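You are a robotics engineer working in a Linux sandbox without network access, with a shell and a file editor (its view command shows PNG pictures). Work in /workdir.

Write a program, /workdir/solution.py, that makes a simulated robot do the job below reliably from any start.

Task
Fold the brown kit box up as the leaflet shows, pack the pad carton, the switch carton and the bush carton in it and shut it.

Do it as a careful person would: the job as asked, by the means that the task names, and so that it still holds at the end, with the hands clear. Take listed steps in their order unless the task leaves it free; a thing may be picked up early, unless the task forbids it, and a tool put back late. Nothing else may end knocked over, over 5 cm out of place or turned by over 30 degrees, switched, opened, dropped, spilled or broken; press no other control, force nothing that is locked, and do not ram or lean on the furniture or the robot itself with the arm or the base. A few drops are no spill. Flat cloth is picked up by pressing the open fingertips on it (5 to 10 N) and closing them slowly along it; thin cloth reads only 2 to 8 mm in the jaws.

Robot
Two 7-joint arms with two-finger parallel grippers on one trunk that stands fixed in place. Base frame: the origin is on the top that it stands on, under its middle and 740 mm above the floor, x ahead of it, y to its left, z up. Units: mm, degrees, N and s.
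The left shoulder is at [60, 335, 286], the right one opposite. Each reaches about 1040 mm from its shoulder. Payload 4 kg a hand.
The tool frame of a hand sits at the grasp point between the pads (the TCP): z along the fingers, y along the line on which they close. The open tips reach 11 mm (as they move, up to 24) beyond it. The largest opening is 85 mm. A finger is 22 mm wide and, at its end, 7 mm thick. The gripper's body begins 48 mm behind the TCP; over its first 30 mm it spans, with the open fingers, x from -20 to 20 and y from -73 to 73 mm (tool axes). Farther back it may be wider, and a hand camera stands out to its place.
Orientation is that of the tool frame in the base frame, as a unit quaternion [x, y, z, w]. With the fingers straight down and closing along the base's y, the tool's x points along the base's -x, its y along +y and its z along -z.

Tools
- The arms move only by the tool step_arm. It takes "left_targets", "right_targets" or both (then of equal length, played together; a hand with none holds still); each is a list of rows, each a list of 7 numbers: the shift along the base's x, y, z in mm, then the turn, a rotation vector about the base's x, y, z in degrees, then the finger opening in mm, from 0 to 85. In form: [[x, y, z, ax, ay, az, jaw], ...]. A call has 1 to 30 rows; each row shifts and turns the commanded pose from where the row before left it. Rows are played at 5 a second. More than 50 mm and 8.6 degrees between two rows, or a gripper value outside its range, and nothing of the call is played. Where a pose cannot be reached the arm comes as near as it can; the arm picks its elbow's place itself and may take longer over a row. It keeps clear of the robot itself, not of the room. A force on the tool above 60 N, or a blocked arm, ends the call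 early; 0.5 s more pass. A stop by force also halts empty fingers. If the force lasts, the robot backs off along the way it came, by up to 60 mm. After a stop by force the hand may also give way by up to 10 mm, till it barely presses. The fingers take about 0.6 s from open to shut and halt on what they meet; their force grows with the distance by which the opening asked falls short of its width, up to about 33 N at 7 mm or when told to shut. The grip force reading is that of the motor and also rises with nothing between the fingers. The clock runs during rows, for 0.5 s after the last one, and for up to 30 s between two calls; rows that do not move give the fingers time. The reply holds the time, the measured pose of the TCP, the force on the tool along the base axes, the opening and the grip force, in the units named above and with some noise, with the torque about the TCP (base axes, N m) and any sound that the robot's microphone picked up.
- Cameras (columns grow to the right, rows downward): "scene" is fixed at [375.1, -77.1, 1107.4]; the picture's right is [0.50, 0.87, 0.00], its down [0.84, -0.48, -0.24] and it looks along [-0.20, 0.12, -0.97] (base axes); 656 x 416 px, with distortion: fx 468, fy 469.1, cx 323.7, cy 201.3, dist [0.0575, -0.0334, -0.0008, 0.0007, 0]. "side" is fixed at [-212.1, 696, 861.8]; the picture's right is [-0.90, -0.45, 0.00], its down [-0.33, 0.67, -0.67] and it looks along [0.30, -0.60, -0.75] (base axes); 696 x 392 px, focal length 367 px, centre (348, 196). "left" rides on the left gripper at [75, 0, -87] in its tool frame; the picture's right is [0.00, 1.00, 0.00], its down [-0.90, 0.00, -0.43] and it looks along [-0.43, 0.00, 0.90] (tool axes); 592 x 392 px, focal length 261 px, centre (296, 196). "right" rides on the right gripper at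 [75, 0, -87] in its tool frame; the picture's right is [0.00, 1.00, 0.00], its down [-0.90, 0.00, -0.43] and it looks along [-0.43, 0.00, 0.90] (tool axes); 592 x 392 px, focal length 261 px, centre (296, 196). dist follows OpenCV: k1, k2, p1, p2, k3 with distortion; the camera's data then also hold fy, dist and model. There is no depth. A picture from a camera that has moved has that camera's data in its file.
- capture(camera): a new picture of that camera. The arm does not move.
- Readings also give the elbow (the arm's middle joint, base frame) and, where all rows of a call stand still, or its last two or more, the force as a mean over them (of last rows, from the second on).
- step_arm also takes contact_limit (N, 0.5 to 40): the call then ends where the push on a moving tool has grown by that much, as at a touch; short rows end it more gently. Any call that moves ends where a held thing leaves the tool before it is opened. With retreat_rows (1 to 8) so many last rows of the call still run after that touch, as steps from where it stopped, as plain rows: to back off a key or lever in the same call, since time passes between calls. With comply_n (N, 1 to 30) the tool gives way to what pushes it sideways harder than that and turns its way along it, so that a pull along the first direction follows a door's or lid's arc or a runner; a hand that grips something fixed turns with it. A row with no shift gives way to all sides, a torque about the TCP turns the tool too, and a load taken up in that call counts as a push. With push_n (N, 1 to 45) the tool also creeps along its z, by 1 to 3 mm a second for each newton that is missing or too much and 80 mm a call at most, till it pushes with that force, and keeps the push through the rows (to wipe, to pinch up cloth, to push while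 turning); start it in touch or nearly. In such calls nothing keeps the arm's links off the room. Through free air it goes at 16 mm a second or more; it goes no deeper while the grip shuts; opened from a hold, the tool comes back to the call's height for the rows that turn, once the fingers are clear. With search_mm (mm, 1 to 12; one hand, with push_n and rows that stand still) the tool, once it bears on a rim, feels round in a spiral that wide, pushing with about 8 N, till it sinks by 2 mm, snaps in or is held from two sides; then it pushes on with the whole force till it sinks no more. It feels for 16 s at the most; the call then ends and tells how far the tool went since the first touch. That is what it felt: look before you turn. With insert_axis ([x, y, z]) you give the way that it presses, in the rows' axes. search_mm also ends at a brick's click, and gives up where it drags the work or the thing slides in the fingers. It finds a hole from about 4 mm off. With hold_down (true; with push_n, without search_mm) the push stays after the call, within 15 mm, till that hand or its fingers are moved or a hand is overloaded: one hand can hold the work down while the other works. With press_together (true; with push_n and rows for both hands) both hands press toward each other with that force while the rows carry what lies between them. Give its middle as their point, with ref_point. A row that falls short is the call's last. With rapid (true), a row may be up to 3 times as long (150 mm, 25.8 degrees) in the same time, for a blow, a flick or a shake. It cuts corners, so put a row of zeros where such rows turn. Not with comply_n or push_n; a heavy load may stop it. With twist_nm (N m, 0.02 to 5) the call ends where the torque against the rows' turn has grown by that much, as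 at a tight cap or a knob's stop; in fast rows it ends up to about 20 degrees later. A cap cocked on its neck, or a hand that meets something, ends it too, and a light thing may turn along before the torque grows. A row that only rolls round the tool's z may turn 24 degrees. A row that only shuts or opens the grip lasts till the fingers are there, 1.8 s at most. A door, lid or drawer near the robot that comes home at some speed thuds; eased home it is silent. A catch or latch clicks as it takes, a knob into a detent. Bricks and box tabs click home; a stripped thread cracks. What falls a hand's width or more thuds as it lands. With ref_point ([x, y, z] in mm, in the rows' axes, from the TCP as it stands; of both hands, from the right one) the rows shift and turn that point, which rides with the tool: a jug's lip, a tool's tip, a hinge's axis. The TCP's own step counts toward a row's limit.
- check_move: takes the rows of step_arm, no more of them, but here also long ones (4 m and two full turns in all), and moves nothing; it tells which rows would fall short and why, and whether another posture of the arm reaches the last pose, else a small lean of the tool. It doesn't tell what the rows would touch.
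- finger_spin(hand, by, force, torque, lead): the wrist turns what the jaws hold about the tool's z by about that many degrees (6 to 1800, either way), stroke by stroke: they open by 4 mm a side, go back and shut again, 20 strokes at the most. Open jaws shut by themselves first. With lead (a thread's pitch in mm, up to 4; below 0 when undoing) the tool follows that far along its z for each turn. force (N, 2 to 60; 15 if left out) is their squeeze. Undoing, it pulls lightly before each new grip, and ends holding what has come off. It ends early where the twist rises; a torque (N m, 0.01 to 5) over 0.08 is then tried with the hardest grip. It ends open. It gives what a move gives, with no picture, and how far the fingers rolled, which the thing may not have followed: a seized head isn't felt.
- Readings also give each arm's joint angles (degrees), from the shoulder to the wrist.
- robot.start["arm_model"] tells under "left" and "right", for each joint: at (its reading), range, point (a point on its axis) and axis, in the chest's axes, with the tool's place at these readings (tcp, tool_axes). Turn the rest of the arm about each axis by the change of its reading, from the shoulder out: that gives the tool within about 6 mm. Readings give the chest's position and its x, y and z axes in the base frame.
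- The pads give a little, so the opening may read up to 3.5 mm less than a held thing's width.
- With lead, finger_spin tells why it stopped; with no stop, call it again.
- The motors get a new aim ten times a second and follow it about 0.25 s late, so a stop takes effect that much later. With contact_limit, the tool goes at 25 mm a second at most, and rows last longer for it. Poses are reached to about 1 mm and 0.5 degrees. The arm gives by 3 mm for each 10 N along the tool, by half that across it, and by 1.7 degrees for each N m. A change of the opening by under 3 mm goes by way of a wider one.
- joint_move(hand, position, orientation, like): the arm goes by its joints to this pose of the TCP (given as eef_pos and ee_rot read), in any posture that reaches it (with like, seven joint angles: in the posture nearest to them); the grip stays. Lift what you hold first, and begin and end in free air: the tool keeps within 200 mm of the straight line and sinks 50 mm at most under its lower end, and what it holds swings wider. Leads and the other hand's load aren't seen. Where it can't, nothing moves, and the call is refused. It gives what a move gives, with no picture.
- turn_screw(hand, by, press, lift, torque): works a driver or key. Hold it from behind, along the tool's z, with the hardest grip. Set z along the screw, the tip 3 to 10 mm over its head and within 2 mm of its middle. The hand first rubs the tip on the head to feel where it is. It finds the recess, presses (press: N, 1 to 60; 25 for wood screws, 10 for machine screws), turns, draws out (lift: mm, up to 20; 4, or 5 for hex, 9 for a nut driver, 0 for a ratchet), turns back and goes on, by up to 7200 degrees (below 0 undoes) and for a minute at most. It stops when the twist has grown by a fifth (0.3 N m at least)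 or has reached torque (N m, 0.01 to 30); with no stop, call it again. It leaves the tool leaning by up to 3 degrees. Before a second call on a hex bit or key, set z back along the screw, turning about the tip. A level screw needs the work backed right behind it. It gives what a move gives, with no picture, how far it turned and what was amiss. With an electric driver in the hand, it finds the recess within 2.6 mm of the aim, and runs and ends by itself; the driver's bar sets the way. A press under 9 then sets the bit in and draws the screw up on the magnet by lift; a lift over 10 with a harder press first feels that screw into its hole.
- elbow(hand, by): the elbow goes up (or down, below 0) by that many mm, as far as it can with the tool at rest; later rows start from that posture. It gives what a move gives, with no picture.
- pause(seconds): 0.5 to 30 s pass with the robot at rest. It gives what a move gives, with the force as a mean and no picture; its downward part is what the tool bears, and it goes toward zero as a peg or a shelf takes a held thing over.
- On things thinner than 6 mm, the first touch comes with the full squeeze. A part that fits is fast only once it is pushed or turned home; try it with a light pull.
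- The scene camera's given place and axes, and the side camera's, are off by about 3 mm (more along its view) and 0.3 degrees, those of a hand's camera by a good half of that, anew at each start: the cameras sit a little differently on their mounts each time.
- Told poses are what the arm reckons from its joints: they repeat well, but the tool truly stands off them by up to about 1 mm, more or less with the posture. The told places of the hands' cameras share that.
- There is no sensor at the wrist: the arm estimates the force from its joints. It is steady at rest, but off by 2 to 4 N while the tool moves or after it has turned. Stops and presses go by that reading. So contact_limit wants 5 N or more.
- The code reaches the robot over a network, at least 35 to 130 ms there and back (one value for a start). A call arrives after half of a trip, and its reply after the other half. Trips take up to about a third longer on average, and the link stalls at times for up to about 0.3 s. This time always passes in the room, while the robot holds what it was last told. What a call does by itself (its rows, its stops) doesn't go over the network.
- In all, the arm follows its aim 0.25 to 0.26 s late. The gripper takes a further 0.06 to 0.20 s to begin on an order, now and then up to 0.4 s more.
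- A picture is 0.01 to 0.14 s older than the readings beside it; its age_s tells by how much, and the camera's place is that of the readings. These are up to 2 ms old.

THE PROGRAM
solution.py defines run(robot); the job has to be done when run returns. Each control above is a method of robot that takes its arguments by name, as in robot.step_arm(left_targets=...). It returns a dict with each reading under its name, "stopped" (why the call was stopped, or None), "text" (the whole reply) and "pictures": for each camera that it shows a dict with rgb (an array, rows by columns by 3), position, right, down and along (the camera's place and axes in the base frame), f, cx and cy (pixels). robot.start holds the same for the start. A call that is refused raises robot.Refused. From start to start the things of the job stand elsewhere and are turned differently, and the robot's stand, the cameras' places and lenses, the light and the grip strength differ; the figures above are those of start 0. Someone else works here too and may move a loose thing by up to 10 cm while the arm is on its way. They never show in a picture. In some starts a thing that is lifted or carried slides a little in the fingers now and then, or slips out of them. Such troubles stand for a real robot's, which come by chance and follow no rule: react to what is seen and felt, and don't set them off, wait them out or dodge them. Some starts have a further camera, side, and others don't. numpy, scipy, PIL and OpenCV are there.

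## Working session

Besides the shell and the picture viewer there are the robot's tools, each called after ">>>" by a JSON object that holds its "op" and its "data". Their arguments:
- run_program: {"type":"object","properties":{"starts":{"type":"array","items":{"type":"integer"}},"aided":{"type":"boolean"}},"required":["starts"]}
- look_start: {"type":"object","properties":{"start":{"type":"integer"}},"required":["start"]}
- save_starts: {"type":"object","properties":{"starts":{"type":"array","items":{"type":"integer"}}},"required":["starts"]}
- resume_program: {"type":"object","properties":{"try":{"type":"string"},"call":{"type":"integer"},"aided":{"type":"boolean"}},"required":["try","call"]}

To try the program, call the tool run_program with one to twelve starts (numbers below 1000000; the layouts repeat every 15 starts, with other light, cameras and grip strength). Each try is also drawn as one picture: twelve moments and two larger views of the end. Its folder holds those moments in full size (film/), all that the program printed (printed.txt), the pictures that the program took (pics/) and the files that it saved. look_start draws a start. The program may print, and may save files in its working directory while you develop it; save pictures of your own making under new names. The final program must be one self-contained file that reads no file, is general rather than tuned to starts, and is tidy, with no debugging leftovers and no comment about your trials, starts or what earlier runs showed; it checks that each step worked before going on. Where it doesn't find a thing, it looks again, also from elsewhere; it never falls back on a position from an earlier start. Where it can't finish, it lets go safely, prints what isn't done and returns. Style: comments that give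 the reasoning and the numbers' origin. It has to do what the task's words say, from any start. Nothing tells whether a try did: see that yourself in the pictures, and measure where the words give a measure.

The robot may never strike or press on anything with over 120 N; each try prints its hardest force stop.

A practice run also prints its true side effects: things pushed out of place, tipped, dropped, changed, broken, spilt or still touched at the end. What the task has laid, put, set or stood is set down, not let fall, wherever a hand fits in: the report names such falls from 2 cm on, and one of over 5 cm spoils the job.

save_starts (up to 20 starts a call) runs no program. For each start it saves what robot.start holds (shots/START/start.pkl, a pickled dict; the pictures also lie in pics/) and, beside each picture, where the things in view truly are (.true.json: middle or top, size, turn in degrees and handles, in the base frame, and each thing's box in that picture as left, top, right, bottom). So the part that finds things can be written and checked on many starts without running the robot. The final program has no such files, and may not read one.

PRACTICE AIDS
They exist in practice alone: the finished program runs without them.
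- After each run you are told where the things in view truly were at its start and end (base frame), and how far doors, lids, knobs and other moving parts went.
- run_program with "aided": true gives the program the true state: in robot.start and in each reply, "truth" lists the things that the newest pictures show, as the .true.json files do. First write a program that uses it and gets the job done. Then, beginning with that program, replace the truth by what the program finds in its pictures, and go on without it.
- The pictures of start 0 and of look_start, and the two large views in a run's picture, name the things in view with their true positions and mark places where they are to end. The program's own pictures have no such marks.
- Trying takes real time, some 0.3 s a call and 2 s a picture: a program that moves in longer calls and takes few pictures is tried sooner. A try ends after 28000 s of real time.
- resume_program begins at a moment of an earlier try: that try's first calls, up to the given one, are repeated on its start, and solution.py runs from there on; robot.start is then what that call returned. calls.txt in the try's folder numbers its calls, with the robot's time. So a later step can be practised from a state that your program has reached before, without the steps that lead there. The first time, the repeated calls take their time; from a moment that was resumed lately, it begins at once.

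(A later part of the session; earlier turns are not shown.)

```bash
cd /workdir && wc -l src/*.py && cat final && cat src/p6_work.py
```

```text
   181 src/p1_geometry.py
   386 src/p2_arm.py
   103 src/p3_box.py
   281 src/p4_jobs.py
   294 src/p4b_plan.py
   469 src/p5_sight.py
   266 src/p5b_eyes.py
   578 src/p6_work.py
  2558 total
#!/bin/bash
cd /workdir; cat src/p*.py | grep -v '# dev$' > solution.py; python3 -c "import ast;ast.parse(open('solution.py').read())"; wc -l solution.py


# ---------------------------------------------------------------- the handwork

class Hands(Eyes):
    """Brings the hands to their work, and the work to the hands. Poses are in the box frame."""

    def go(self, hand, path, **options):
        """Play a path, once the model shows that the arm stays clear of everything along it."""
        path = [self.box.pose(pose) for pose in path]
        trace = self.room.rehearse(hand, self.joints(hand), [self.told[hand]] + path)[0]
        gaps = self.room.clearance(hand, trace, np.full(len(trace), path[-1].jaw), [self.balls(OTHER[hand])], -60)
        if gaps.min() < min(0, gaps[0] - 2):
            raise Unreachable("the %s arm would touch something" % hand)
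        if not self.play(hand, path, **options):
            raise Trouble("the %s hand was stopped" % hand)

    def give(self, hand, force):
        """How far beyond a pose the hand must be told to go to push with a force there."""
        turn = rz(self.box.yaw)
        return turn.T @ compliance(hand, self.joints(hand)) @ turn @ force

    def here(self, hand):
        """A hand's pose, with the TCP where it is measured rather than where it was told to go."""
        told = self.told[hand]
        return Pose(self.box.from_base(self.measured(hand).p), rz(-self.box.yaw) @ told.R, told.jaw)

    def insist(self, hand, pose):
        """Make up for what the arm has given way at a pose. Returns that shift."""
        short = pose.p - self.here(hand).p
        short *= min(1, 8 / max(norm(short), 1e-6))
        self.go(hand, [shifted(pose, short)])
        return short

    def still_there(self, place):
        if not self.spot_box() or shift_between(place, self.box) > 25:
            raise Trouble("the box isn't where it was")

    def engage(self, job, newtons=32):
        """Set one hand to hold the box (32 N hold it against some 20 N) and bring the other
        to the start of a job."""
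        place, best = self.box, None
        for plan in plans(self.room, job, place, {hand: self.joints(hand) for hand in HANDS})[:12]:
            hand, other, hold = plan.hand, OTHER[plan.hand], HOLDS[job.hold][plan.hold]
            holder, merit = self.room.rehearse(other, plan.hold_q, [place.pose(pose) for pose in hold])
            merit = min(merit, self.room.rehearse(
                hand, plan.q, [place.pose(pose) for pose in job.paths[plan.way]],
                [(arm_balls(other, holder[-1], 0.0), RADII)])[1])
            if merit > (best[0] if best else 0):
                best = merit, plan, holder
            if merit > 0.7 * plan.merit:
                break
        if best is None:
            raise Unreachable("the arms can't reach the work")
        _, plan, holder = best
        hand, other, hold = plan.hand, OTHER[plan.hand], HOLDS[job.hold][plan.hold]
        self.note("plan", plan, best[0])  # dev
        self.withdraw(hand)
        holding = other, job.hold, plan.hold, newtons
        if self.holding != holding or np.abs(holder[-1] - self.joints(other)).max() > 20:
            self.withdraw(other)
            self.make_way(hand, holder[[0, -1]])
            self.travel(other, place.pose(hold[0]), plan.hold_q, self.things())
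            self.still_there(place)
            if job.hold != "front":
                give = self.give(other, -newtons * Z)  # an arm far off its aim counts as blocked
                self.go(other, [shifted(hold[1], 3 * Z)], mm=20)
                self.holding = holding
                self.angles = rocked(self.angles, job.hold == "lid")
                self.go(other, [shifted(hold[1], give * min(1, 27 / norm(give)) - Z)], mm=7, rest=1)
        self.travel(hand, self.box.pose(job.paths[plan.way][0]), plan.q, self.things())
        self.still_there(self.box)
        return hand, job.ways[plan.way], plan.hold

    def arrange(self, stages, elsewhere):
        """Have the box lie where a step of the first of some stages can be done, with no carton
        in the way. Returns that step."""
        for _ in range(6):
            self.see_box()
            jobs, angles = [], dict(self.angles)
            for stage in stages:
                jobs.append([step.job(angles, step.name, step.top) for step in stage])
                for step in stage:
                    angles.update(step.result)
            merits = [suits(self.room, job, self.box, {}, moved=False) for job in jobs[0]]
            k = int(np.argmax(merits))
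            if merits[k] > 0.12 and not elsewhere:
                low = hand_balls(*jobs[0][k].stack)[..., 9:11, :].reshape(-1, 3)
                if jobs[0][k].hold:
                    self.clear_away(self.box.to_base(low[low[:, 2] < 45]), 22, [self.box])
                return stages[0][k]
            self.move_box(jobs, elsewhere)
            elsewhere = False
        raise Trouble("the box doesn't get to where the arms reach it")

    def move_box(self, jobs, elsewhere):
        """Slide the box to a better place: by a side if one stands up, else by friction."""
        grips, dots = carry_job(self.angles), card_dots(self.angles)[::2]

        def toll(place):
            return (0.3 * len(self.in_the_way(place.to_base(dots), 35)) + ramp(footing(self.room, place), 45, -15)
                    + 20 * (elsewhere and shift_between(self.box, place) < 30)
                    + 20 * bool(grips and suits(self.room, grips, place, {}, moved=False) < 0.35))

        routes = Routes(self.room, self.angles, self.box, grips)
        goal = good_place(self.room, jobs if grips else jobs[:1], routes, bool(grips), toll)
        self.note("move", goal, routes.length(goal))  # dev
        for hand in HANDS:
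            self.withdraw(hand)
        for _ in range(5):
            route = routes.to(goal)
            self.clear_away(np.vstack([place.to_base(dots) for place in route]), 20, route)
            self.carry(route, grips) if grips else self.drag(route)
            if shift_between(self.box, goal) < 10:
                return
            routes = Routes(self.room, self.angles, self.box, grips)
            if np.isinf(routes.length(goal)):
                return

    def reach_along(self, route, poses):
        """Bring a hand over one of some poses with which it can go far along the box's route."""
        place = self.box
        for count in sorted({len(route), len(route) * 2 // 3 + 1, len(route) // 3 + 1, 1})[::-1]:
            part = route[:count]
            paths = [[place.pose(shifted(pose, 65 * Z))] + [p.pose(pose) for p in [place] + part]
                     for pose in poses]
            try:
                hand, k = self.alone(paths)
            except Unreachable:
                continue
            self.still_there(place)
            return hand, poses[k], part
        raise Trouble("no arm reaches the box to move it")

    def carry(self, route, grips):
        """Slide the box along a route, gripped by a side."""
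        hand, grip, route = self.reach_along(route, [grips.ways[k] for k in np.nonzero(grips.merit > 0.7)[0]])
        self.go(hand, [grip], mm=20)
        self.go(hand, [grip._replace(jaw=0)], jaw=85, rest=3)
        start = self.measured(hand)
        if self.holds(hand, CARD):
            self.play(hand, [place.pose(grip._replace(jaw=0)) for place in route], mm=14, laden=True)
            end = self.measured(hand)
            yaw = self.box.yaw + turn_between(start.R, end.R)[2]
            self.set_box(Place(*(end.p - rz(yaw) @ grip.p)[:2], wrap(yaw)))
        self.let_go(hand, grip.jaw)
        self.see_box()

    def drag(self, route):
        """Slide the flat blank along a route under shut fingers, which grip card better than the
        bench does. They press with 8 N near y = 65, where its weight is centred."""
        presses = [pressing((0, y, CARD), azimuth, tilt, flip) for y in (65, 40, 90, 10)
                   for tilt, flip in ((20, 1), (20, -1), (40, 1)) for azimuth in range(0, 360, 30)]
        hand, press, route = self.reach_along(route, presses)
        press = shifted(press, self.give(hand, -8 * Z) - Z)
        self.go(hand, [shifted(press, 10 * Z), press], mm=15)
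        self.play(hand, [place.pose(press) for place in route], mm=8)
        self.withdraw(hand)
        self.set_box(route[-1])
        self.see_box()

    def in_the_way(self, points, gap):
        """The loose cartons that lie near some points or on the card."""
        return [name for name, carton in self.cartons.items() if not self.is_packed(name) and (
            carton.p[2] > carton.size[2] / 2 + 1 or cdist(carton.dots[:, :2], points[:, :2]).min(initial=gap) < gap)]

    def dots_around(self, name):
        """Dots on the box and on all cartons but one."""
        return np.vstack([self.box.to_base(card_dots(self.angles))]
                         + [carton.dots for other, carton in self.cartons.items() if other != name])

    def clear_away(self, points, gap, places):
        """Put the cartons aside that lie near some points, clear of the box at some places."""
        self.see_cartons()
        for _ in range(6):
            near = self.in_the_way(points, gap)
            for name in near:
                try:
                    self.put_aside(name, places)
                    break
                except Unreachable:  # one of the others may hem it in
                    if name == near[-1]:
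                        self.draw_clear(name)
            if not near:
                return

    def free_spots(self, name, places):
        """Spots for a carton that are clear of the box at some places, the handiest first."""
        carton = self.cartons[name]
        radius = np.hypot(*carton.size[:2]) / 2
        spread = card_dots(rocked(self.angles, False), rocked(self.angles, self.angles.get("flap", 0) < 50))[::3]
        needed = np.vstack([place.to_base(spread) for place in [self.box] + places])
        spots = self.room.places(25, [0]) * [1, 1, 0]
        reaches = np.array([norm((spots - SHOULDER * MIRROR[hand])[:, :2]) for hand in HANDS]).min(0)
        slack = np.min([self.room.inside(spots) - radius - 10, self.room.gaps(spots + 70 * Z) - 80,
                        cdist(spots[:, :2], needed[:, :2]).min(1) - radius - 40,
                        cdist(spots[:, :2], self.dots_around(name)[:, :2]).min(1) - radius - 28,
                        reaches - 200, 680 - reaches], 0)
        home = places[-1].to_base(0 * Z)
        free = self.room.gaps(np.linspace(spots, home, 12) + 70 * Z).min(0)
        cost = (norm(spots - carton.p) + 2 * norm(spots - home)
                - 8 * np.minimum(slack, 30) - 4 * np.minimum(free, 100))
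        chosen = []
        for spot in spots[slack > 0][np.argsort(cost[slack > 0])]:
            if all(norm(spot - other) > 60 for other in chosen):
                chosen.append(spot)
        return chosen[:20]

    def put_aside(self, name, places, onward=None):
        """Move a carton to a free spot; with an onward goal, to one from where it can go on."""
        carton, dots = self.cartons[name], self.dots_around(name)
        for spot in self.free_spots(name, places):
            goals = [carton.at(Place(*spot[:2], carton.place.yaw + turn)) for turn in (0, 45, -45, 90)]
            if onward:
                goals = [goal for goal in goals
                         if best_arm(self.room, carton_paths(self.room, goal, [onward], dots)[0], self.home)]
            if len(goals) > 2:  # such a spot will still do if the carton ends a little off
                with contextlib.suppress(Unreachable):
                    return self.move_carton(name, goals)
        raise Unreachable("there is no spot for the %s carton" % name)

    def draw_clear(self, name):
        """Draw a carton by its top away from what hems it in or props it up."""
        start = self.box.from_base(self.cartons[name].p)
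        paths = drag_paths(self.room, self.cartons[name], self.dots_around(name))
        if paths and self.in_box(name) and self.angles.get("wall top", 0) > 80:  # the box would slide along
            local = [list(map(self.box.local, path)) for path in paths]
            hand, path, _ = self.engage(Job("rim", local, list, [self.angles] * 3, []), 15)
            _, press, end = map(self.box.pose, path)
        else:
            hand, k = self.alone(paths)
            _, press, end = paths[k]
        self.note("drag", name, hand)  # dev
        self.play(hand, [shifted(press, 18 * Z)], mm=20)
        self.play(hand, [shifted(press, -15 * Z)], contact_limit=6)
        touch = self.measured(hand)._replace(jaw=0)
        touch = shifted(touch, compliance(hand, self.joints(hand)) @ (-4 * Z))
        self.play(hand, [touch, shifted(touch, end.p - press.p)], contact_limit=15)
        self.hands_off()
        self.find_fallen(name, end.p)
        if norm(self.box.from_base(self.cartons[name].p) - start) < 4:
            raise Trouble("the %s carton doesn't budge" % name)

    def move_carton(self, name, goals):
        """Pick a carton up and set it down at one of some goals."""
        seen, box = self.cartons[name], self.box
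        paths, ends = carton_paths(self.room, seen, goals, self.dots_around(name))
        hand, k = self.alone(paths)
        (over, at, *way, to), goal = paths[k], ends[k]
        self.note("carton", name, hand, goal)  # dev
        self.spot_box()
        self.see_carton(name)
        now = self.cartons[name]
        turn = wrap(2 * (now.place.yaw - seen.place.yaw)) / 2
        if abs(turn) > 10 or norm(now.p - seen.p) > 15 or shift_between(box, self.box) > 15:
            raise Trouble("the %s carton or the box isn't where it was" % name)
        at = now.place._replace(yaw=turn).pose(shifted(at, -seen.p * [1, 1, 0]))
        self.play(hand, [raised(at, 36)._replace(jaw=over.jaw)], mm=20)
        if not self.play(hand, [at._replace(jaw=over.jaw)], contact_limit=8):
            self.withdraw(hand)
            self.find_fallen(name, at.p)
            if norm(self.cartons[name].p - now.p) < 6:
                self.draw_clear(name)
            raise Trouble("the fingers don't get down beside the %s carton" % name)
        width = at.jaw
        at, to, *way = (pose._replace(jaw=width - 10) for pose in (at, to, *way))  # the full squeeze takes 7 mm
        self.play(hand, [at], jaw=85, rest=3)
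        arrived = self.holds(hand, width) and self.deliver(
            hand, [shifted(at, 10 * Z)] + way, to, box if goal.p[2] > goal.half + 1 else None)
        if not arrived and self.is_laden(hand) and norm(self.told[hand].p - at.p) > 3:
            last = np.argmin([norm(pose.p - self.told[hand].p) for pose in way])
            self.deliver(hand, way[last::-1], at)
        self.resync(hand)
< truncated lines 286-315 >
...eps."""

    def lift_edge(self, hand, way, name, length):
        """Raise a flat panel by friction: the fingers stand on the bench, press on its edge
        towards the crease with 14 N, and carry the edge along its arc against the crease's
        200 N mm. Returns once the edge stays clear of the bench."""
        crease = way.crease
        for newtons in (14, 14, 17, 17):
            if self.angles.get(name, 0) > 9:
                return
            self.go(hand, [way.at(length + 8, 4)], mm=25)
            bias = self.force(hand)
            self.go(hand, [way.at(length + 8, -3.5), way.at(length - 2, -3.5)], mm=5)
            for _ in range(3):
                give = self.give(hand, -newtons * crease.out - 2 * Z) - crease.out
                self.go(hand, [shifted(self.here(hand), give)], rest=1)
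                if (self.force(hand) - bias) @ rz(self.box.yaw) @ crease.out > 0.8 * newtons:
                    break
            self.note("pre", hand)  # dev
            hinge = shifted(self.here(hand), -(length + 1) * crease.out)
            self.go(hand, [shifted(hinge, length * crease.ray(a) + self.give(
                hand, 200 / length * crease.ray(a + 90) - newtons * crease.ray(a)))
                for a in np.linspace(0, 50, 7)[1:]], mm=30)
            self.go(hand, [way.at(length + 14, 45), way.at(length + 14, 60)], mm=15)
            self.gauge(name, 20, sweep(name, 0, 40))
        if self.angles[name] <= 9:
            raise Trouble("the %s doesn't come up from the bench" % name)

    def fold(self, step):
        """Crease a side, a wing or the flap, and follow it back so that it doesn't snap."""
        name, length, rest = step.name, PANELS[step.name].length, step.result[step.name]
        job = fold_job(self.angles, name, step.top)
        if self.angles.get("back wall"):  # the lid is going to come down
            self.clear_away(self.box.to_base(job.card), 8, [self.box])
        hand, way, _ = self.engage(job)
        self.lift_edge(hand, way, name, length)
        start = min(self.angles[name], 20)
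        self.go(hand, [way.at(length + 12, 40), way.against((0, 0), start, length, gap=12)], mm=20)
        over = [way.against((0, 0), a, length) for a in np.linspace(start, step.top, 15)]
        self.go(hand, over, mm=15)
        self.insist(hand, over[-1])
        self.wait(SET_TIME)
        self.note("top", hand)  # dev
        self.angles.update(step.result)
        self.go(hand, [way.against((0, 0), a, length, gap=5) for a in np.linspace(step.top, rest - 8, 8)[1:]], mm=20)
        self.withdraw(hand)
        self.check(step)

    def fold_ear(self, step):
        name, now = step.name, self.angles[step.name]
        hand, way, _ = self.engage(ear_job(self.angles, name, step.top), 22)
        self.go(hand, [way.at(now, 14)], mm=20)
        self.go(hand, [way.at(a) for a in np.linspace(now, step.top, 12)], mm=20)
        self.wait(SET_TIME)
        self.note("top", hand)  # dev
        self.angles.update(step.result)
        self.go(hand, [way.at(a) for a in (120, 100, 75, 60)] + way.nudge() * ("front" in name), mm=18)
        self.withdraw(hand)
        self.check(step)

    def check(self, step):
        """The later steps cope with a crease that is up to 9 degrees short."""
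        rest = step.result[step.name]
        self.inspect(step.name, rest, rest - 9, sweep(step.name, -40 * ("ear" in step.name), rest + 20))

    def roll_over(self, step):
        """Raise the front wall and roll its inner half over the ears."""
        hand, way, _ = self.engage(roll_job(self.angles, step.name, step.top))
        path, end = roll_path(way), 18 * np.sign(way.lean)
        if self.angles.get("front wall", 0) < 20:
            edge = Pusher(Crease("wall top", {}), way.along, way.lean, way.flip)
            self.lift_edge(hand, edge, "inner wall", 60.9 if way.along else 57.9)  # on a tab, or between them
            self.go(hand, [way.at(124, 4, along=end)], mm=20)
        else:
            self.go(hand, [way.at(85, 85, along=end), way.at(85, 45, along=end)], mm=20)
            path = path[6:]
        self.angles.update(zip(FRONT, (50, 25, 75)))  # where it springs back to unless it latches
        bias = self.force(hand)
        self.go(hand, path, mm=9)
        self.note("over", hand)  # dev
        self.latch(hand, way, bias)
        self.angles.update(step.result)

    def latch(self, hand, way, bias):
        """The tabs are over their slots only while the inner wall lies flat against the ears.
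        The lower finger draws it there with 12 N, twice what the creases take and well short
        of what drags the box, and the upper finger presses the wall top down."""
        def draw(pose_at, newtons):
            nonlocal pull
            for _ in range(4):
                self.go(hand, [pose_at(pull)], mm=5, rest=2)
                short = newtons + (self.force(hand) - bias) @ rz(self.box.yaw) @ out
                if abs(short) < 2:
                    break
                pull = min(pull + np.clip(short * soft, -4, 4), 12)

        end, out, clicks = 18 * np.sign(way.lean), way.crease.out, self.clicks
        soft = self.give(hand, out) @ out + 0.2  # mm a newton, the fingers' give included
        pull = 12 * soft - 7.5
        self.go(hand, [way.at(-17, 28, -1, end), way.at(-7, 22, -1, end), way.at(pull - 2, 15, -1, end)], mm=5)
        draw(lambda pull: way.at(pull, 8, -1, end), 13)
        self.note("pull", hand, pull)  # dev
        self.go(hand, [way.at(pull, 64 - 92 * abs(sin(way.lean)), -1, end), way.astride(pull, 64, 0)], mm=6, jaw=10)
        for newtons in (11, 14, 17):
            draw(lambda pull: way.astride(pull, 64, 13), newtons)
            self.note("draw", hand, pull)  # dev
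            rest = self.force(hand)[2]  # dev
            press = shifted(way.astride(pull + 1.5, 53, 13), self.give(hand, -(23 + newtons) * Z))
            self.go(hand, [way.astride(pull, 58, 13), press], mm=4, rest=2)
            self.note("press", hand)  # dev
            if self.clicks > clicks:  # that comes at 80 degrees; 42 N press the wall top square
                self.angles.update(dict.fromkeys(FRONT, 90))
                more = np.clip(42 - self.force(hand)[2] + bias[2], 0, 16)
                self.play(hand, [self.box.pose(shifted(press, self.give(hand, -more * Z)))], mm=3, rest=4)
                self.note("more", hand, more, rest, bias[2])  # dev
                break
        self.go(hand, [way.astride(-8, 66, 13), way.astride(-20, 72, 0)])
        self.withdraw(hand)
        if self.clicks == clicks:
            raise Trouble("the tabs haven't clicked home")

    def raise_back(self, step):
        """The lid is carried up by its flap. That holds it straight, so that the back wall's
        crease is the one to yield; it then stays the softer of the two."""
        hand, way, _ = self.engage(raise_job(self.angles, step.name, step.top), 20)
        start = self.angles.get("back wall", 0)
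        self.go(hand, [way.round_flap(start, 64, 70), way.round_flap(start, 64)], mm=20)
        self.go(hand, [way.round_flap(start, 0)], rest=2)
        self.note("pinch", hand, self.measured(hand).jaw)  # dev
        self.go(hand, [way.round_flap(a, 0) for a in np.linspace(start, step.top, 17)], mm=25)
        self.wait(SET_TIME)
        self.note("top", hand)  # dev
        self.go(hand, [way.round_flap(a, 0) for a in np.linspace(step.top, 42, 10)], mm=30)
        self.go(hand, [way.round_flap(42, 50)], rest=2)
        self.go(hand, [way.round_flap(42, 50, 45)], mm=20)
        self.angles.update(step.result)
        try:
            self.inspect("back wall", 39, 28, sweep("back wall", 0, 70))
        finally:
            if self.gauge("flap", 16, sweep("flap", 0, 50)) < 24 and self.angles["back wall"] < 8:
                self.stages.insert(0, [HANDLE])

    def rock_back(self, step):
        """Stand the box on its floor again, unless it has come down by itself."""
        self.hands_off()
        self.see_box()
        if self.angles["floor"]:
            job = rock_job(self.angles, step.name, step.top)
            self.clear_away(self.box.to_base(job.card[job.card[:, 2] < 30]), 8, [self.box])
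            place, paths = self.box, [path for path, merit in zip(job.paths, job.merit) if merit > 1]
            hand, k = self.alone([list(map(place.pose, path)) for path in paths])
            self.still_there(place)
            self.go(hand, paths[k], mm=10, rest=3)
            self.note("rocked", hand)  # dev
            self.withdraw(hand)
            if not any(self.spot_box() and not self.angles["floor"] for _ in self.looks(self.box.to_base(87 * Y))):
                raise Trouble("the box still lies on its lid")
        self.inspect("back wall", step.result["back wall"], 20, sweep("back wall", 10, 70))

    def pack(self, step):
        """Bring a carton into its lane, and those before it back into theirs if they were knocked."""
        names = list(SLOTS)[:list(SLOTS).index(step.name) + 1]
        for hand in HANDS:
            self.withdraw(hand)
        self.see_box()
        self.see_cartons()
        for _ in range(8):
            astray = list(itertools.filterfalse(self.is_packed, names))
            if not astray:
                return
            crowding = len(astray) > 1 and self.in_box(astray[-1])
            moved = astray[-1] if crowding else astray[0]
            self.advance(moved, crowding)
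            if self.in_box(moved):  # the hand's camera is now right over the box
                self.spot_box()
                for name in filter(self.in_box, names):
                    self.see_carton(name)
        raise Unreachable("the %s carton doesn't get into the box" % step.name)

    def advance(self, name, out):
        """Take a carton to its lane, or else to a spot where it can be gripped anew, or else just
        clear of what hems it in."""
        pad = self.box.from_base(self.cartons["pad"].p)[0] - SLOTS["pad"]
        slot = Place(SLOTS[name] + pad / 2 * self.is_packed("pad"), 3, 90)
        carton = self.cartons[name]
        goal, on_side = (self.box.pose(carton.at(slot, CARD, roll)) for roll in (0, 90))
        ways = [lambda: self.move_carton(name, [goal]), lambda: self.put_aside(name, [self.box], goal),
                lambda: self.put_aside(name, [self.box])]
        if not (out or carton.flat) and carton.size[1] < 40:  # between the walls it can't be righted
            ways.append(lambda: self.move_carton(name, [on_side]))
        for way in ways[1:] if out else ways:
            with contextlib.suppress(Unreachable):
                return way()
        self.draw_clear(name)

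    def shut(self, step):
        """The rear hand swings the lid over and then opens: one finger stays on the lid, the other
        backs the back wall. The front hand tucks the flap in while the lid is pressed home."""
        rear, way, k = self.engage(shut_job(self.angles, step.name, step.top))
        front, tucker, start = OTHER[rear], TUCKERS[k], lid_slope(self.angles)

        def on_flap(lid, flap, gap=0):
            slope = 90 - lid
            return tucker.at(*((-173.4, 52.9) + link(163, slope) + link(27, slope - flap)
                               + link(CARD / 2 + gap, slope - flap + 90)))

        # The front hand keeps the box from sliding till the lid is pressed more down than forward.
        self.go(front, [tucker.at(20, 36), tucker.at(2, 36)], mm=20)
        self.go(rear, [way.behind(start, 30)] + way.swing(start), mm=20)
        self.go(rear, [way.on_lid(45, 105), way.on_lid(55, 84)], mm=8)
        self.note("wings", rear)  # dev
        self.go(rear, [way.on_lid(55, 80, 85), way.on_lid(66, 76, 85), way.on_lid(66, 81, 85)], mm=8)
        self.note("stop", rear)  # dev
        # At 97 degrees the flap's edge just clears the front wall.
        self.go(front, [tucker.at(50, 36), tucker.at(50, 110), on_flap(66, 58, 10)], mm=20)
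        self.go(rear, [way.on_lid(66, 83, 85)])
        self.go(front, [on_flap(66, flap) for flap in np.linspace(60, 109, 7)])
        short = self.insist(front, on_flap(66, 109))
        self.note("flap", front)  # dev
        self.go(rear, [way.on_lid(71, 81, 85)], mm=4)
        self.go(front, [shifted(on_flap(lid, 109), short) for lid in (70, 74, 77.5)], mm=6)
        self.note("down", front)  # dev
        self.go(rear, [way.on_lid(79, 78, 85)], mm=4)
        self.note("in", rear)  # dev
        self.go(front, [shifted(on_flap(77.5, 109), -25 * Y)], mm=6)
        self.go(rear, [way.on_lid(step.top + 1.5, 76, 85)], mm=4)
        self.wait(SET_TIME)
        self.note("shut", rear)  # dev
        self.go(rear, [shifted(way.on_lid(90, 70, 85), 10 * Z), shifted(way.on_lid(90, 60, 85), 90 * Z)], mm=15)
        self.go(front, [tucker.at(40, 130)], mm=20)
        self.angles.update(step.result)
        ajar = itertools.product(range(16, 90, 2), range(10, 60, 7), [64])
        down = [(89, lid, 88 if lid > 80 else 55) for lid in range(60, 97)]
        self.inspect("lid", 91, 85, [{**self.angles, **dict(zip(LID, state))} for state in [*ajar, *down]])

    def work(self):
        """Go through the stages. A step that fails is begun again from a fresh look."""
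        doers = {fold_job: self.fold, ear_job: self.fold_ear, roll_job: self.roll_over,
                 raise_job: self.raise_back, rock_job: self.rock_back, pack_job: self.pack, shut_job: self.shut}
        failures, elsewhere = 0, False
        while self.stages:
            try:
                step = self.arrange(self.stages, elsewhere)
                self.note("step", step.name)  # dev
                doers[step.job](step)
            except Trouble as why:
                failures, elsewhere = failures + 1, isinstance(why, Unreachable)
                if failures > 9:
                    raise
                print("Trying again, as %s." % why)
                self.note("retry", why)  # dev
                self.hands_off()
                if isinstance(why, Blocked):
                    self.room.barred.append(why.goal)
                if isinstance(why, Blocked) or failures > 3:  # that untangles the arms and frees the view
                    self.go_home()
                continue
            failures, elsewhere = 0, False
            self.room.barred.clear()
            self.stages[0].remove(step)
            self.stages = [stage for stage in self.stages if stage]


def run(robot):
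    packer = Packer(robot)
    try:
        packer.survey()
        packer.work()
        packer.go_home()
        print("The box is folded, packed and shut.")
    except Exception as why:  # whatever the fault, the hands have to let go
        left = dict.fromkeys(step.name + " carton" * (step.job is pack_job)
                             for stage in packer.stages for step in stage if step.job is not rock_job)
        print("Giving up: %s. Not done: %s." % (why, ", ".join(left) or "the arms' way home"))
        with contextlib.suppress(robot.Refused):
            packer.hands_off()
```

```bash
cd /workdir && cat src/p5b_eyes.py
```

```text
class Eyes(Arms):
    """Keeps track of the box, its creases and the cartons, and moves the arms among them."""

    def __init__(self, robot):
        super().__init__(robot)
        self.box, self.angles, self.cartons = None, {}, {}
        self.dropped = set()  # cartons that have slipped and not yet been set down by hand
        self.stages = [list(stage) for stage in STAGES]
        self.holding = None  # the hand that presses the box down, the panel, which of HOLDS, and how hard
        self.home = {hand: self.joints(hand) for hand in HANDS}
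        self.cameras = Cameras(robot.start["pictures"])
        self.pictures, self.pictured = [], None

    def views(self):
        """What the cameras show; the pictures serve till the robot next moves."""
        if self.pictured is not self.reply:
            robot, self.pictured = robot_balls(self.reply), self.reply
            self.pictures = [View(camera, self.robot.capture(camera=camera)["pictures"][camera], robot)
                             for camera in self.cameras.part]
        return [self.cameras.correct(view) for view in self.pictures]

    def look_round(self, rise):
        """Pictures with the hands raised and rolled, which is safe before the room is known."""
        views, ways = [], {hand: np.sign(self.joints(hand)[6]) * MIRROR[hand][1] for hand in HANDS}
        for up in (rise, 0):
            for hand in HANDS:
                wrist = forward(hand, self.joints(hand))[1] - SHOULDER * MIRROR[hand]
                spare = np.sqrt(715 ** 2 - norm(wrist[:2]) ** 2) - wrist[2]  # till the elbow is nearly straight
                raised = shifted(self.told[hand], min(up, spare) * Z)
                self.play(hand, [raised, raised._replace(R=rz(90 * ways[hand]) @ raised.R)], mm=40, degrees=8)
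            views += [view for view in self.views() if view.camera in HANDS or not up]
        return views

    def looks(self, *points):
        """Views from where the cameras are, and then of each point from a side not yet taken."""
        yield self.views()
        taken = [view.position for view in self.views() if view.camera in HANDS]
        dots = self.box.to_base(card_dots(self.angles))
        for point in points:
            poses = [Pose(point - axes @ [30, 0, 250], axes, 85.0) for tilt in (20, 0, 40)
                     for azimuth in range(0, 360, 30) for axes in [rz(azimuth) @ ry(tilt) @ facing(-Z, X)]]
            poses = [pose for pose in poses if hand_gap(pose, dots) > 70
                     and (unit(taken - point) @ unit(pose.p + pose.R @ HAND_BALLS[6, :3] - point)).max() < cos(33)]
            try:
                hand, _ = self.alone([[pose] for pose in poses])
            except (Unreachable, Blocked):
                continue
            taken += [view.position for view in self.views() if view.camera == hand]
            yield self.views()

    def survey(self):
        """Find the room, the flat blank and the cartons."""
        views = self.views()
        for rise in (130, 50, -110):
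            views += self.look_round(rise)
            leaflet = find_leaflet(views)
            bench = leaflet and find_bench(views, leaflet)
            blank = bench and find_blank(views, Room(bench, leaflet))
            if blank:
                break
        else:
            raise Trouble("the leaflet, the bench or the flat box can't be found")
        self.room = Room(bench, leaflet)
        self.box = self.cameras.fit([s for view in views for s in box_sightings(view, self.room, blank, {})], blank)
        bare = self.room.places(25, [0]) * [1, 1, 0]
        self.cameras.balance(views, bare[np.min([self.room.inside(bare), self.room.gaps(bare), to_balls(
            bare, self.box.to_base(card_dots({})), 0)], 0) > 30])
        for name in CARTONS:
            self.find_carton(name, self.box.to_base(0 * Z), [self.cameras.correct(view) for view in views])

    def spot_box(self, doubtful=()):
        """Take the box's place from the present views. False if they don't show it."""
        def sightings(place, angles, names):
            return [s for view in self.views() for s in box_sightings(view, self.room, place, angles, names)]

        def likeness(angles):
            whole = sightings(self.box, angles, PANELS)
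            return total(whole, np.array([track(whole, self.box, 18, 150)]), 6)[0]

        if self.angles.get("floor") and not self.holding:  # it may have rocked back by itself
            self.note("way", likeness(self.angles), likeness(rocked(self.angles, False)))  # dev
            self.angles = rocked(self.angles, likeness(self.angles) + 15 > likeness(rocked(self.angles, False)))
        firm = self.angles, firm_panels(self.angles, doubtful)
        place = track(sightings(self.box, *firm), self.box, 18, 150)
        if not is_seen(sightings(place, *firm), place):
            return False
        self.set_box(self.cameras.fit(sightings(place, *firm), place))
        return True

    def set_box(self, place):
        """The cartons in the box go along with it."""
        for name in filter(self.in_box, self.cartons):
            self.cartons[name] = place.pose(self.box.local(self.cartons[name]))
        self.box = place

    def in_box(self, name):
        return (np.abs(self.box.from_base(self.cartons[name].p)[:2]) < (96, 85)).all()

    def is_packed(self, name):
        """Whether a carton has been laid in its lane, clear of where the lid and its flap come."""
        carton = self.box.local(self.cartons[name])
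        in_lane = (np.abs(carton.dots - (SLOTS[name], 6, 0)) < (carton.size[1] / 2 + 8, 72, 46)).all()
        return in_lane and name not in self.dropped

    def see_box(self):
        if not any(self.spot_box() for _ in self.looks(*[self.box.to_base(0 * Z)] * 3)):
            raise Trouble("the box can't be seen")

    def gauge(self, name, expected, states, earlier=()):
        """Read a crease's angle: which of some states do the views show? Where they show little,
        the expected angle is the likeliest."""
        self.angles[name] = expected
        self.spot_box([other for other in states[0] if states[0][other] != states[-1][other]])
        scores = crease_scores([*earlier, *self.views()], self.room, self.box, self.angles, states)
        surprise = ramp(np.abs([state[name] - expected for state in states]), 2, 14)
        self.angles.update(states[np.argmax(scores - 3 * surprise)])
        return self.angles[name]

    def inspect(self, name, expected, least, states):
        """Make sure that a crease has kept some angle; two more looks come before a no."""
        earlier, middle = [], Crease(name, self.angles).point(0, 20)
        for views in self.looks(*[self.box.to_base(middle)] * 2):
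            if self.gauge(name, expected, states, earlier) >= least:
                return
            earlier += [view for view in views if view.camera in HANDS]
        raise Trouble("the %s stands at %d degrees only" % (name, self.angles[name]))

    def see_carton(self, name):
        """Follow a carton, unless the robot or the box hide it."""
        carton, posed = self.cartons[name], frames(self.angles)
        top = self.box.from_base(carton.p + carton.half * Z)
        views = [view for view in self.views() for eye in [self.box.from_base(view.position)]
                 if card_depth(eye, unit(top - eye)[None], posed)[0] > norm(top - eye)]
        if carton.flat:
            sightings = carton_sightings(views, name, carton.p[2] - carton.half)
            place = either_way(sightings, track(sightings, carton.place, 10, 35))
            count, mean = quality(sightings, place, 3)
            gone = count >= 20 and mean < 0.3
            if is_seen(sightings, place):
                self.cartons[name] = self.lying(name, place)
        else:
            views = [view for view in views
                     if norm(view.position - carton.p) < 300 and np.isfinite(view.read(carton.dots[None])).all()]
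            gone = views and fallen_quality(views, name, carton) < 0.12
        if gone:
            self.find_fallen(name, carton.p)
            raise Trouble("the %s carton isn't where it was" % name)

    def see_cartons(self):
        for name in itertools.filterfalse(self.is_packed, self.cartons):
            self.see_carton(name)

    def find_fallen(self, name, near):
        """Look for a carton near a point from three sides, and else on the whole bench."""
        views = []
        for new in self.looks(*[near * [1, 1, 0]] * 2):
            views += [view for view in new if all(norm(view.position - old.position) > 20 for old in views)]
        self.spot_box()
        carton = find_fallen(views, name, near, [self.box.to_base(panel) for panel in outlines(self.angles)])
        self.note("fallen", name, near, carton)  # dev
        if carton is None:
            self.find_carton(name, near * [1, 1, 0], views)
        elif abs(carton.R[2, 2]) > cos(9) and carton.p[2] < carton.size[2] / 2 + 9:
            self.cartons[name] = self.lying(name, carton.place)
        else:
            self.cartons[name] = carton

    def find_carton(self, name, near, earlier):
        """Search the whole bench for a flat carton: from here, then round a point, then elsewhere."""
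        places = self.room.places(12, np.arange(0, 180, 20))
        places = places[self.room.gaps(places * [1, 1, 0]) > 10]
        for views in self.looks(near, near, *self.room.bench.to_base(oblong(600, 300))):
            place = find_flat([*earlier, *(view for view in views if view not in earlier)], name, places)
            if place:
                self.cartons[name] = self.lying(name, place)
                return
        raise Trouble("the %s carton can't be found" % name)

    def lying(self, name, place):
        over = self.box.from_base([*place[:2], 10])
        on_card = np.isfinite(card_depth(over, -Z[None], frames(self.angles))[0])
        return Carton(None, None, CARTONS[name].size).at(place, CARD * on_card)

    def things(self):
        """Balls round the raised card and the fixed cameras, for the arms to keep clear of."""
        dots = card_dots(self.angles, rocked(self.angles, bool(self.holding) and self.holding[1] == "lid"), above=15)
        cameras = np.array([shot["position"] for camera, shot in self.robot.start["pictures"].items()
                            if camera not in HANDS])
        return [(cameras, 150.0)] + [(self.box.to_base(dots), 4.0)] * bool(len(dots))

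    def holds(self, hand, width):
        """The opening may read up to 3.5 mm less than a held thing's width."""
        return max(1, width - 5) < self.measured(hand).jaw < width + 5

    def is_laden(self, hand):
        return self.measured(hand).jaw > self.told[hand].jaw + 2

    def withdraw(self, hand):
        """Bring a hand up into free air; the walls are 56 mm high and the tips 24 mm long."""
        if self.holding and self.holding[0] == hand:
            self.holding = None
            self.resync(hand)
        now = self.told[hand]
        if now.p[2] > 105:
            return
        # Straight up till the tips are over the walls, and then aside if there is need.
        clear = shifted(now, max(0, 86 - now.p[2]) * Z)
        paths = [[now, clear, shifted(now, (112 - now.p[2]) * Z + aside)]
                 for aside in [0 * X, *(30 * rz(np.arange(0, 360, 45)) @ X)]]
        ends = np.array([follow(hand, [self.joints(hand)], filled(path))[0][-1, 0] for path in paths])
        merit = self.room.merit(hand, ends[None], now.jaw, [self.balls(OTHER[hand])])
        self.play(hand, paths[np.argmax(np.minimum(merit, 0.3))][1:], mm=25)

    def let_go(self, hand, jaw):
        self.play(hand, [self.told[hand]._replace(jaw=min(jaw, 85))], jaw=85, rest=3)
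        self.withdraw(hand)

    def hands_off(self):
        """Let go and rise with both hands, the holding one last."""
        for hand in sorted(HANDS, key=lambda hand: bool(self.holding) and self.holding[0] == hand):
            if self.is_laden(hand):
                self.let_go(hand, self.measured(hand).jaw + 15)
            self.withdraw(hand)

    def go_home(self):
        """Both arms back to where they began, as far as there is a way; one may wait for the other."""
        for hand in HANDS + HANDS[:1]:
            with contextlib.suppress(Blocked):
                self.take_posture(hand, self.home[hand])

    def take_posture(self, hand, q):
        if swing(self.joints(hand), q) > 8:
            self.travel(hand, Pose(*forward(hand, q)[2:], self.told[hand].jaw), q, self.things())

    def make_way(self, hand, avoid):
        """Take an arm out of the way of some postures of the other, by as little as will do."""
        self.withdraw(hand)
        now, jaw = self.joints(hand), self.told[hand].jaw
        aloft = np.array([[a, b, 0, c, 0, np.copysign(d, now[5]), now[6]] for a in range(-150, 151, 15)
                          for b in (-27, -10, 10) for c in (50, 80) for d in (40, 90)])
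        q = np.vstack([now, aloft, (now + aloft) / 2])
        others = [(arm_balls(OTHER[hand], posture, 85.0), RADII) for posture in avoid]
        gap = self.room.clearance(hand, q, jaw, [self.balls(OTHER[hand])] + others + self.things(), 40)
        straight = self.room.clearance(hand, np.linspace(now, q, 9)[1:], jaw, [self.balls(OTHER[hand])]).min(0) > 20
        liking = np.minimum(gap, 40) - 0.02 * np.abs(q - now).max(1) + 2 * straight
        for _ in range(3):
            best = q[liking.argmax()]
            if liking.max() > 10:
                with contextlib.suppress(Blocked):
                    return self.take_posture(hand, best)
            liking[swing(q, best) < 45] = 0
        raise Blocked(OTHER[hand], avoid[0])

    def alone(self, paths):
        """Bring an arm to the start of one of some paths (base frame), with the other arm out
        of its way. Returns the hand and the path's number."""
        best = best_arm(self.room, paths, {hand: self.joints(hand) for hand in HANDS})
        if best is None:
            raise Unreachable("no arm reaches")
        hand, k, trace = best
        self.withdraw(hand)
        self.make_way(OTHER[hand], trace[::3])
        self.travel(hand, paths[k][0], trace[0], self.things())
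        return hand, k
```

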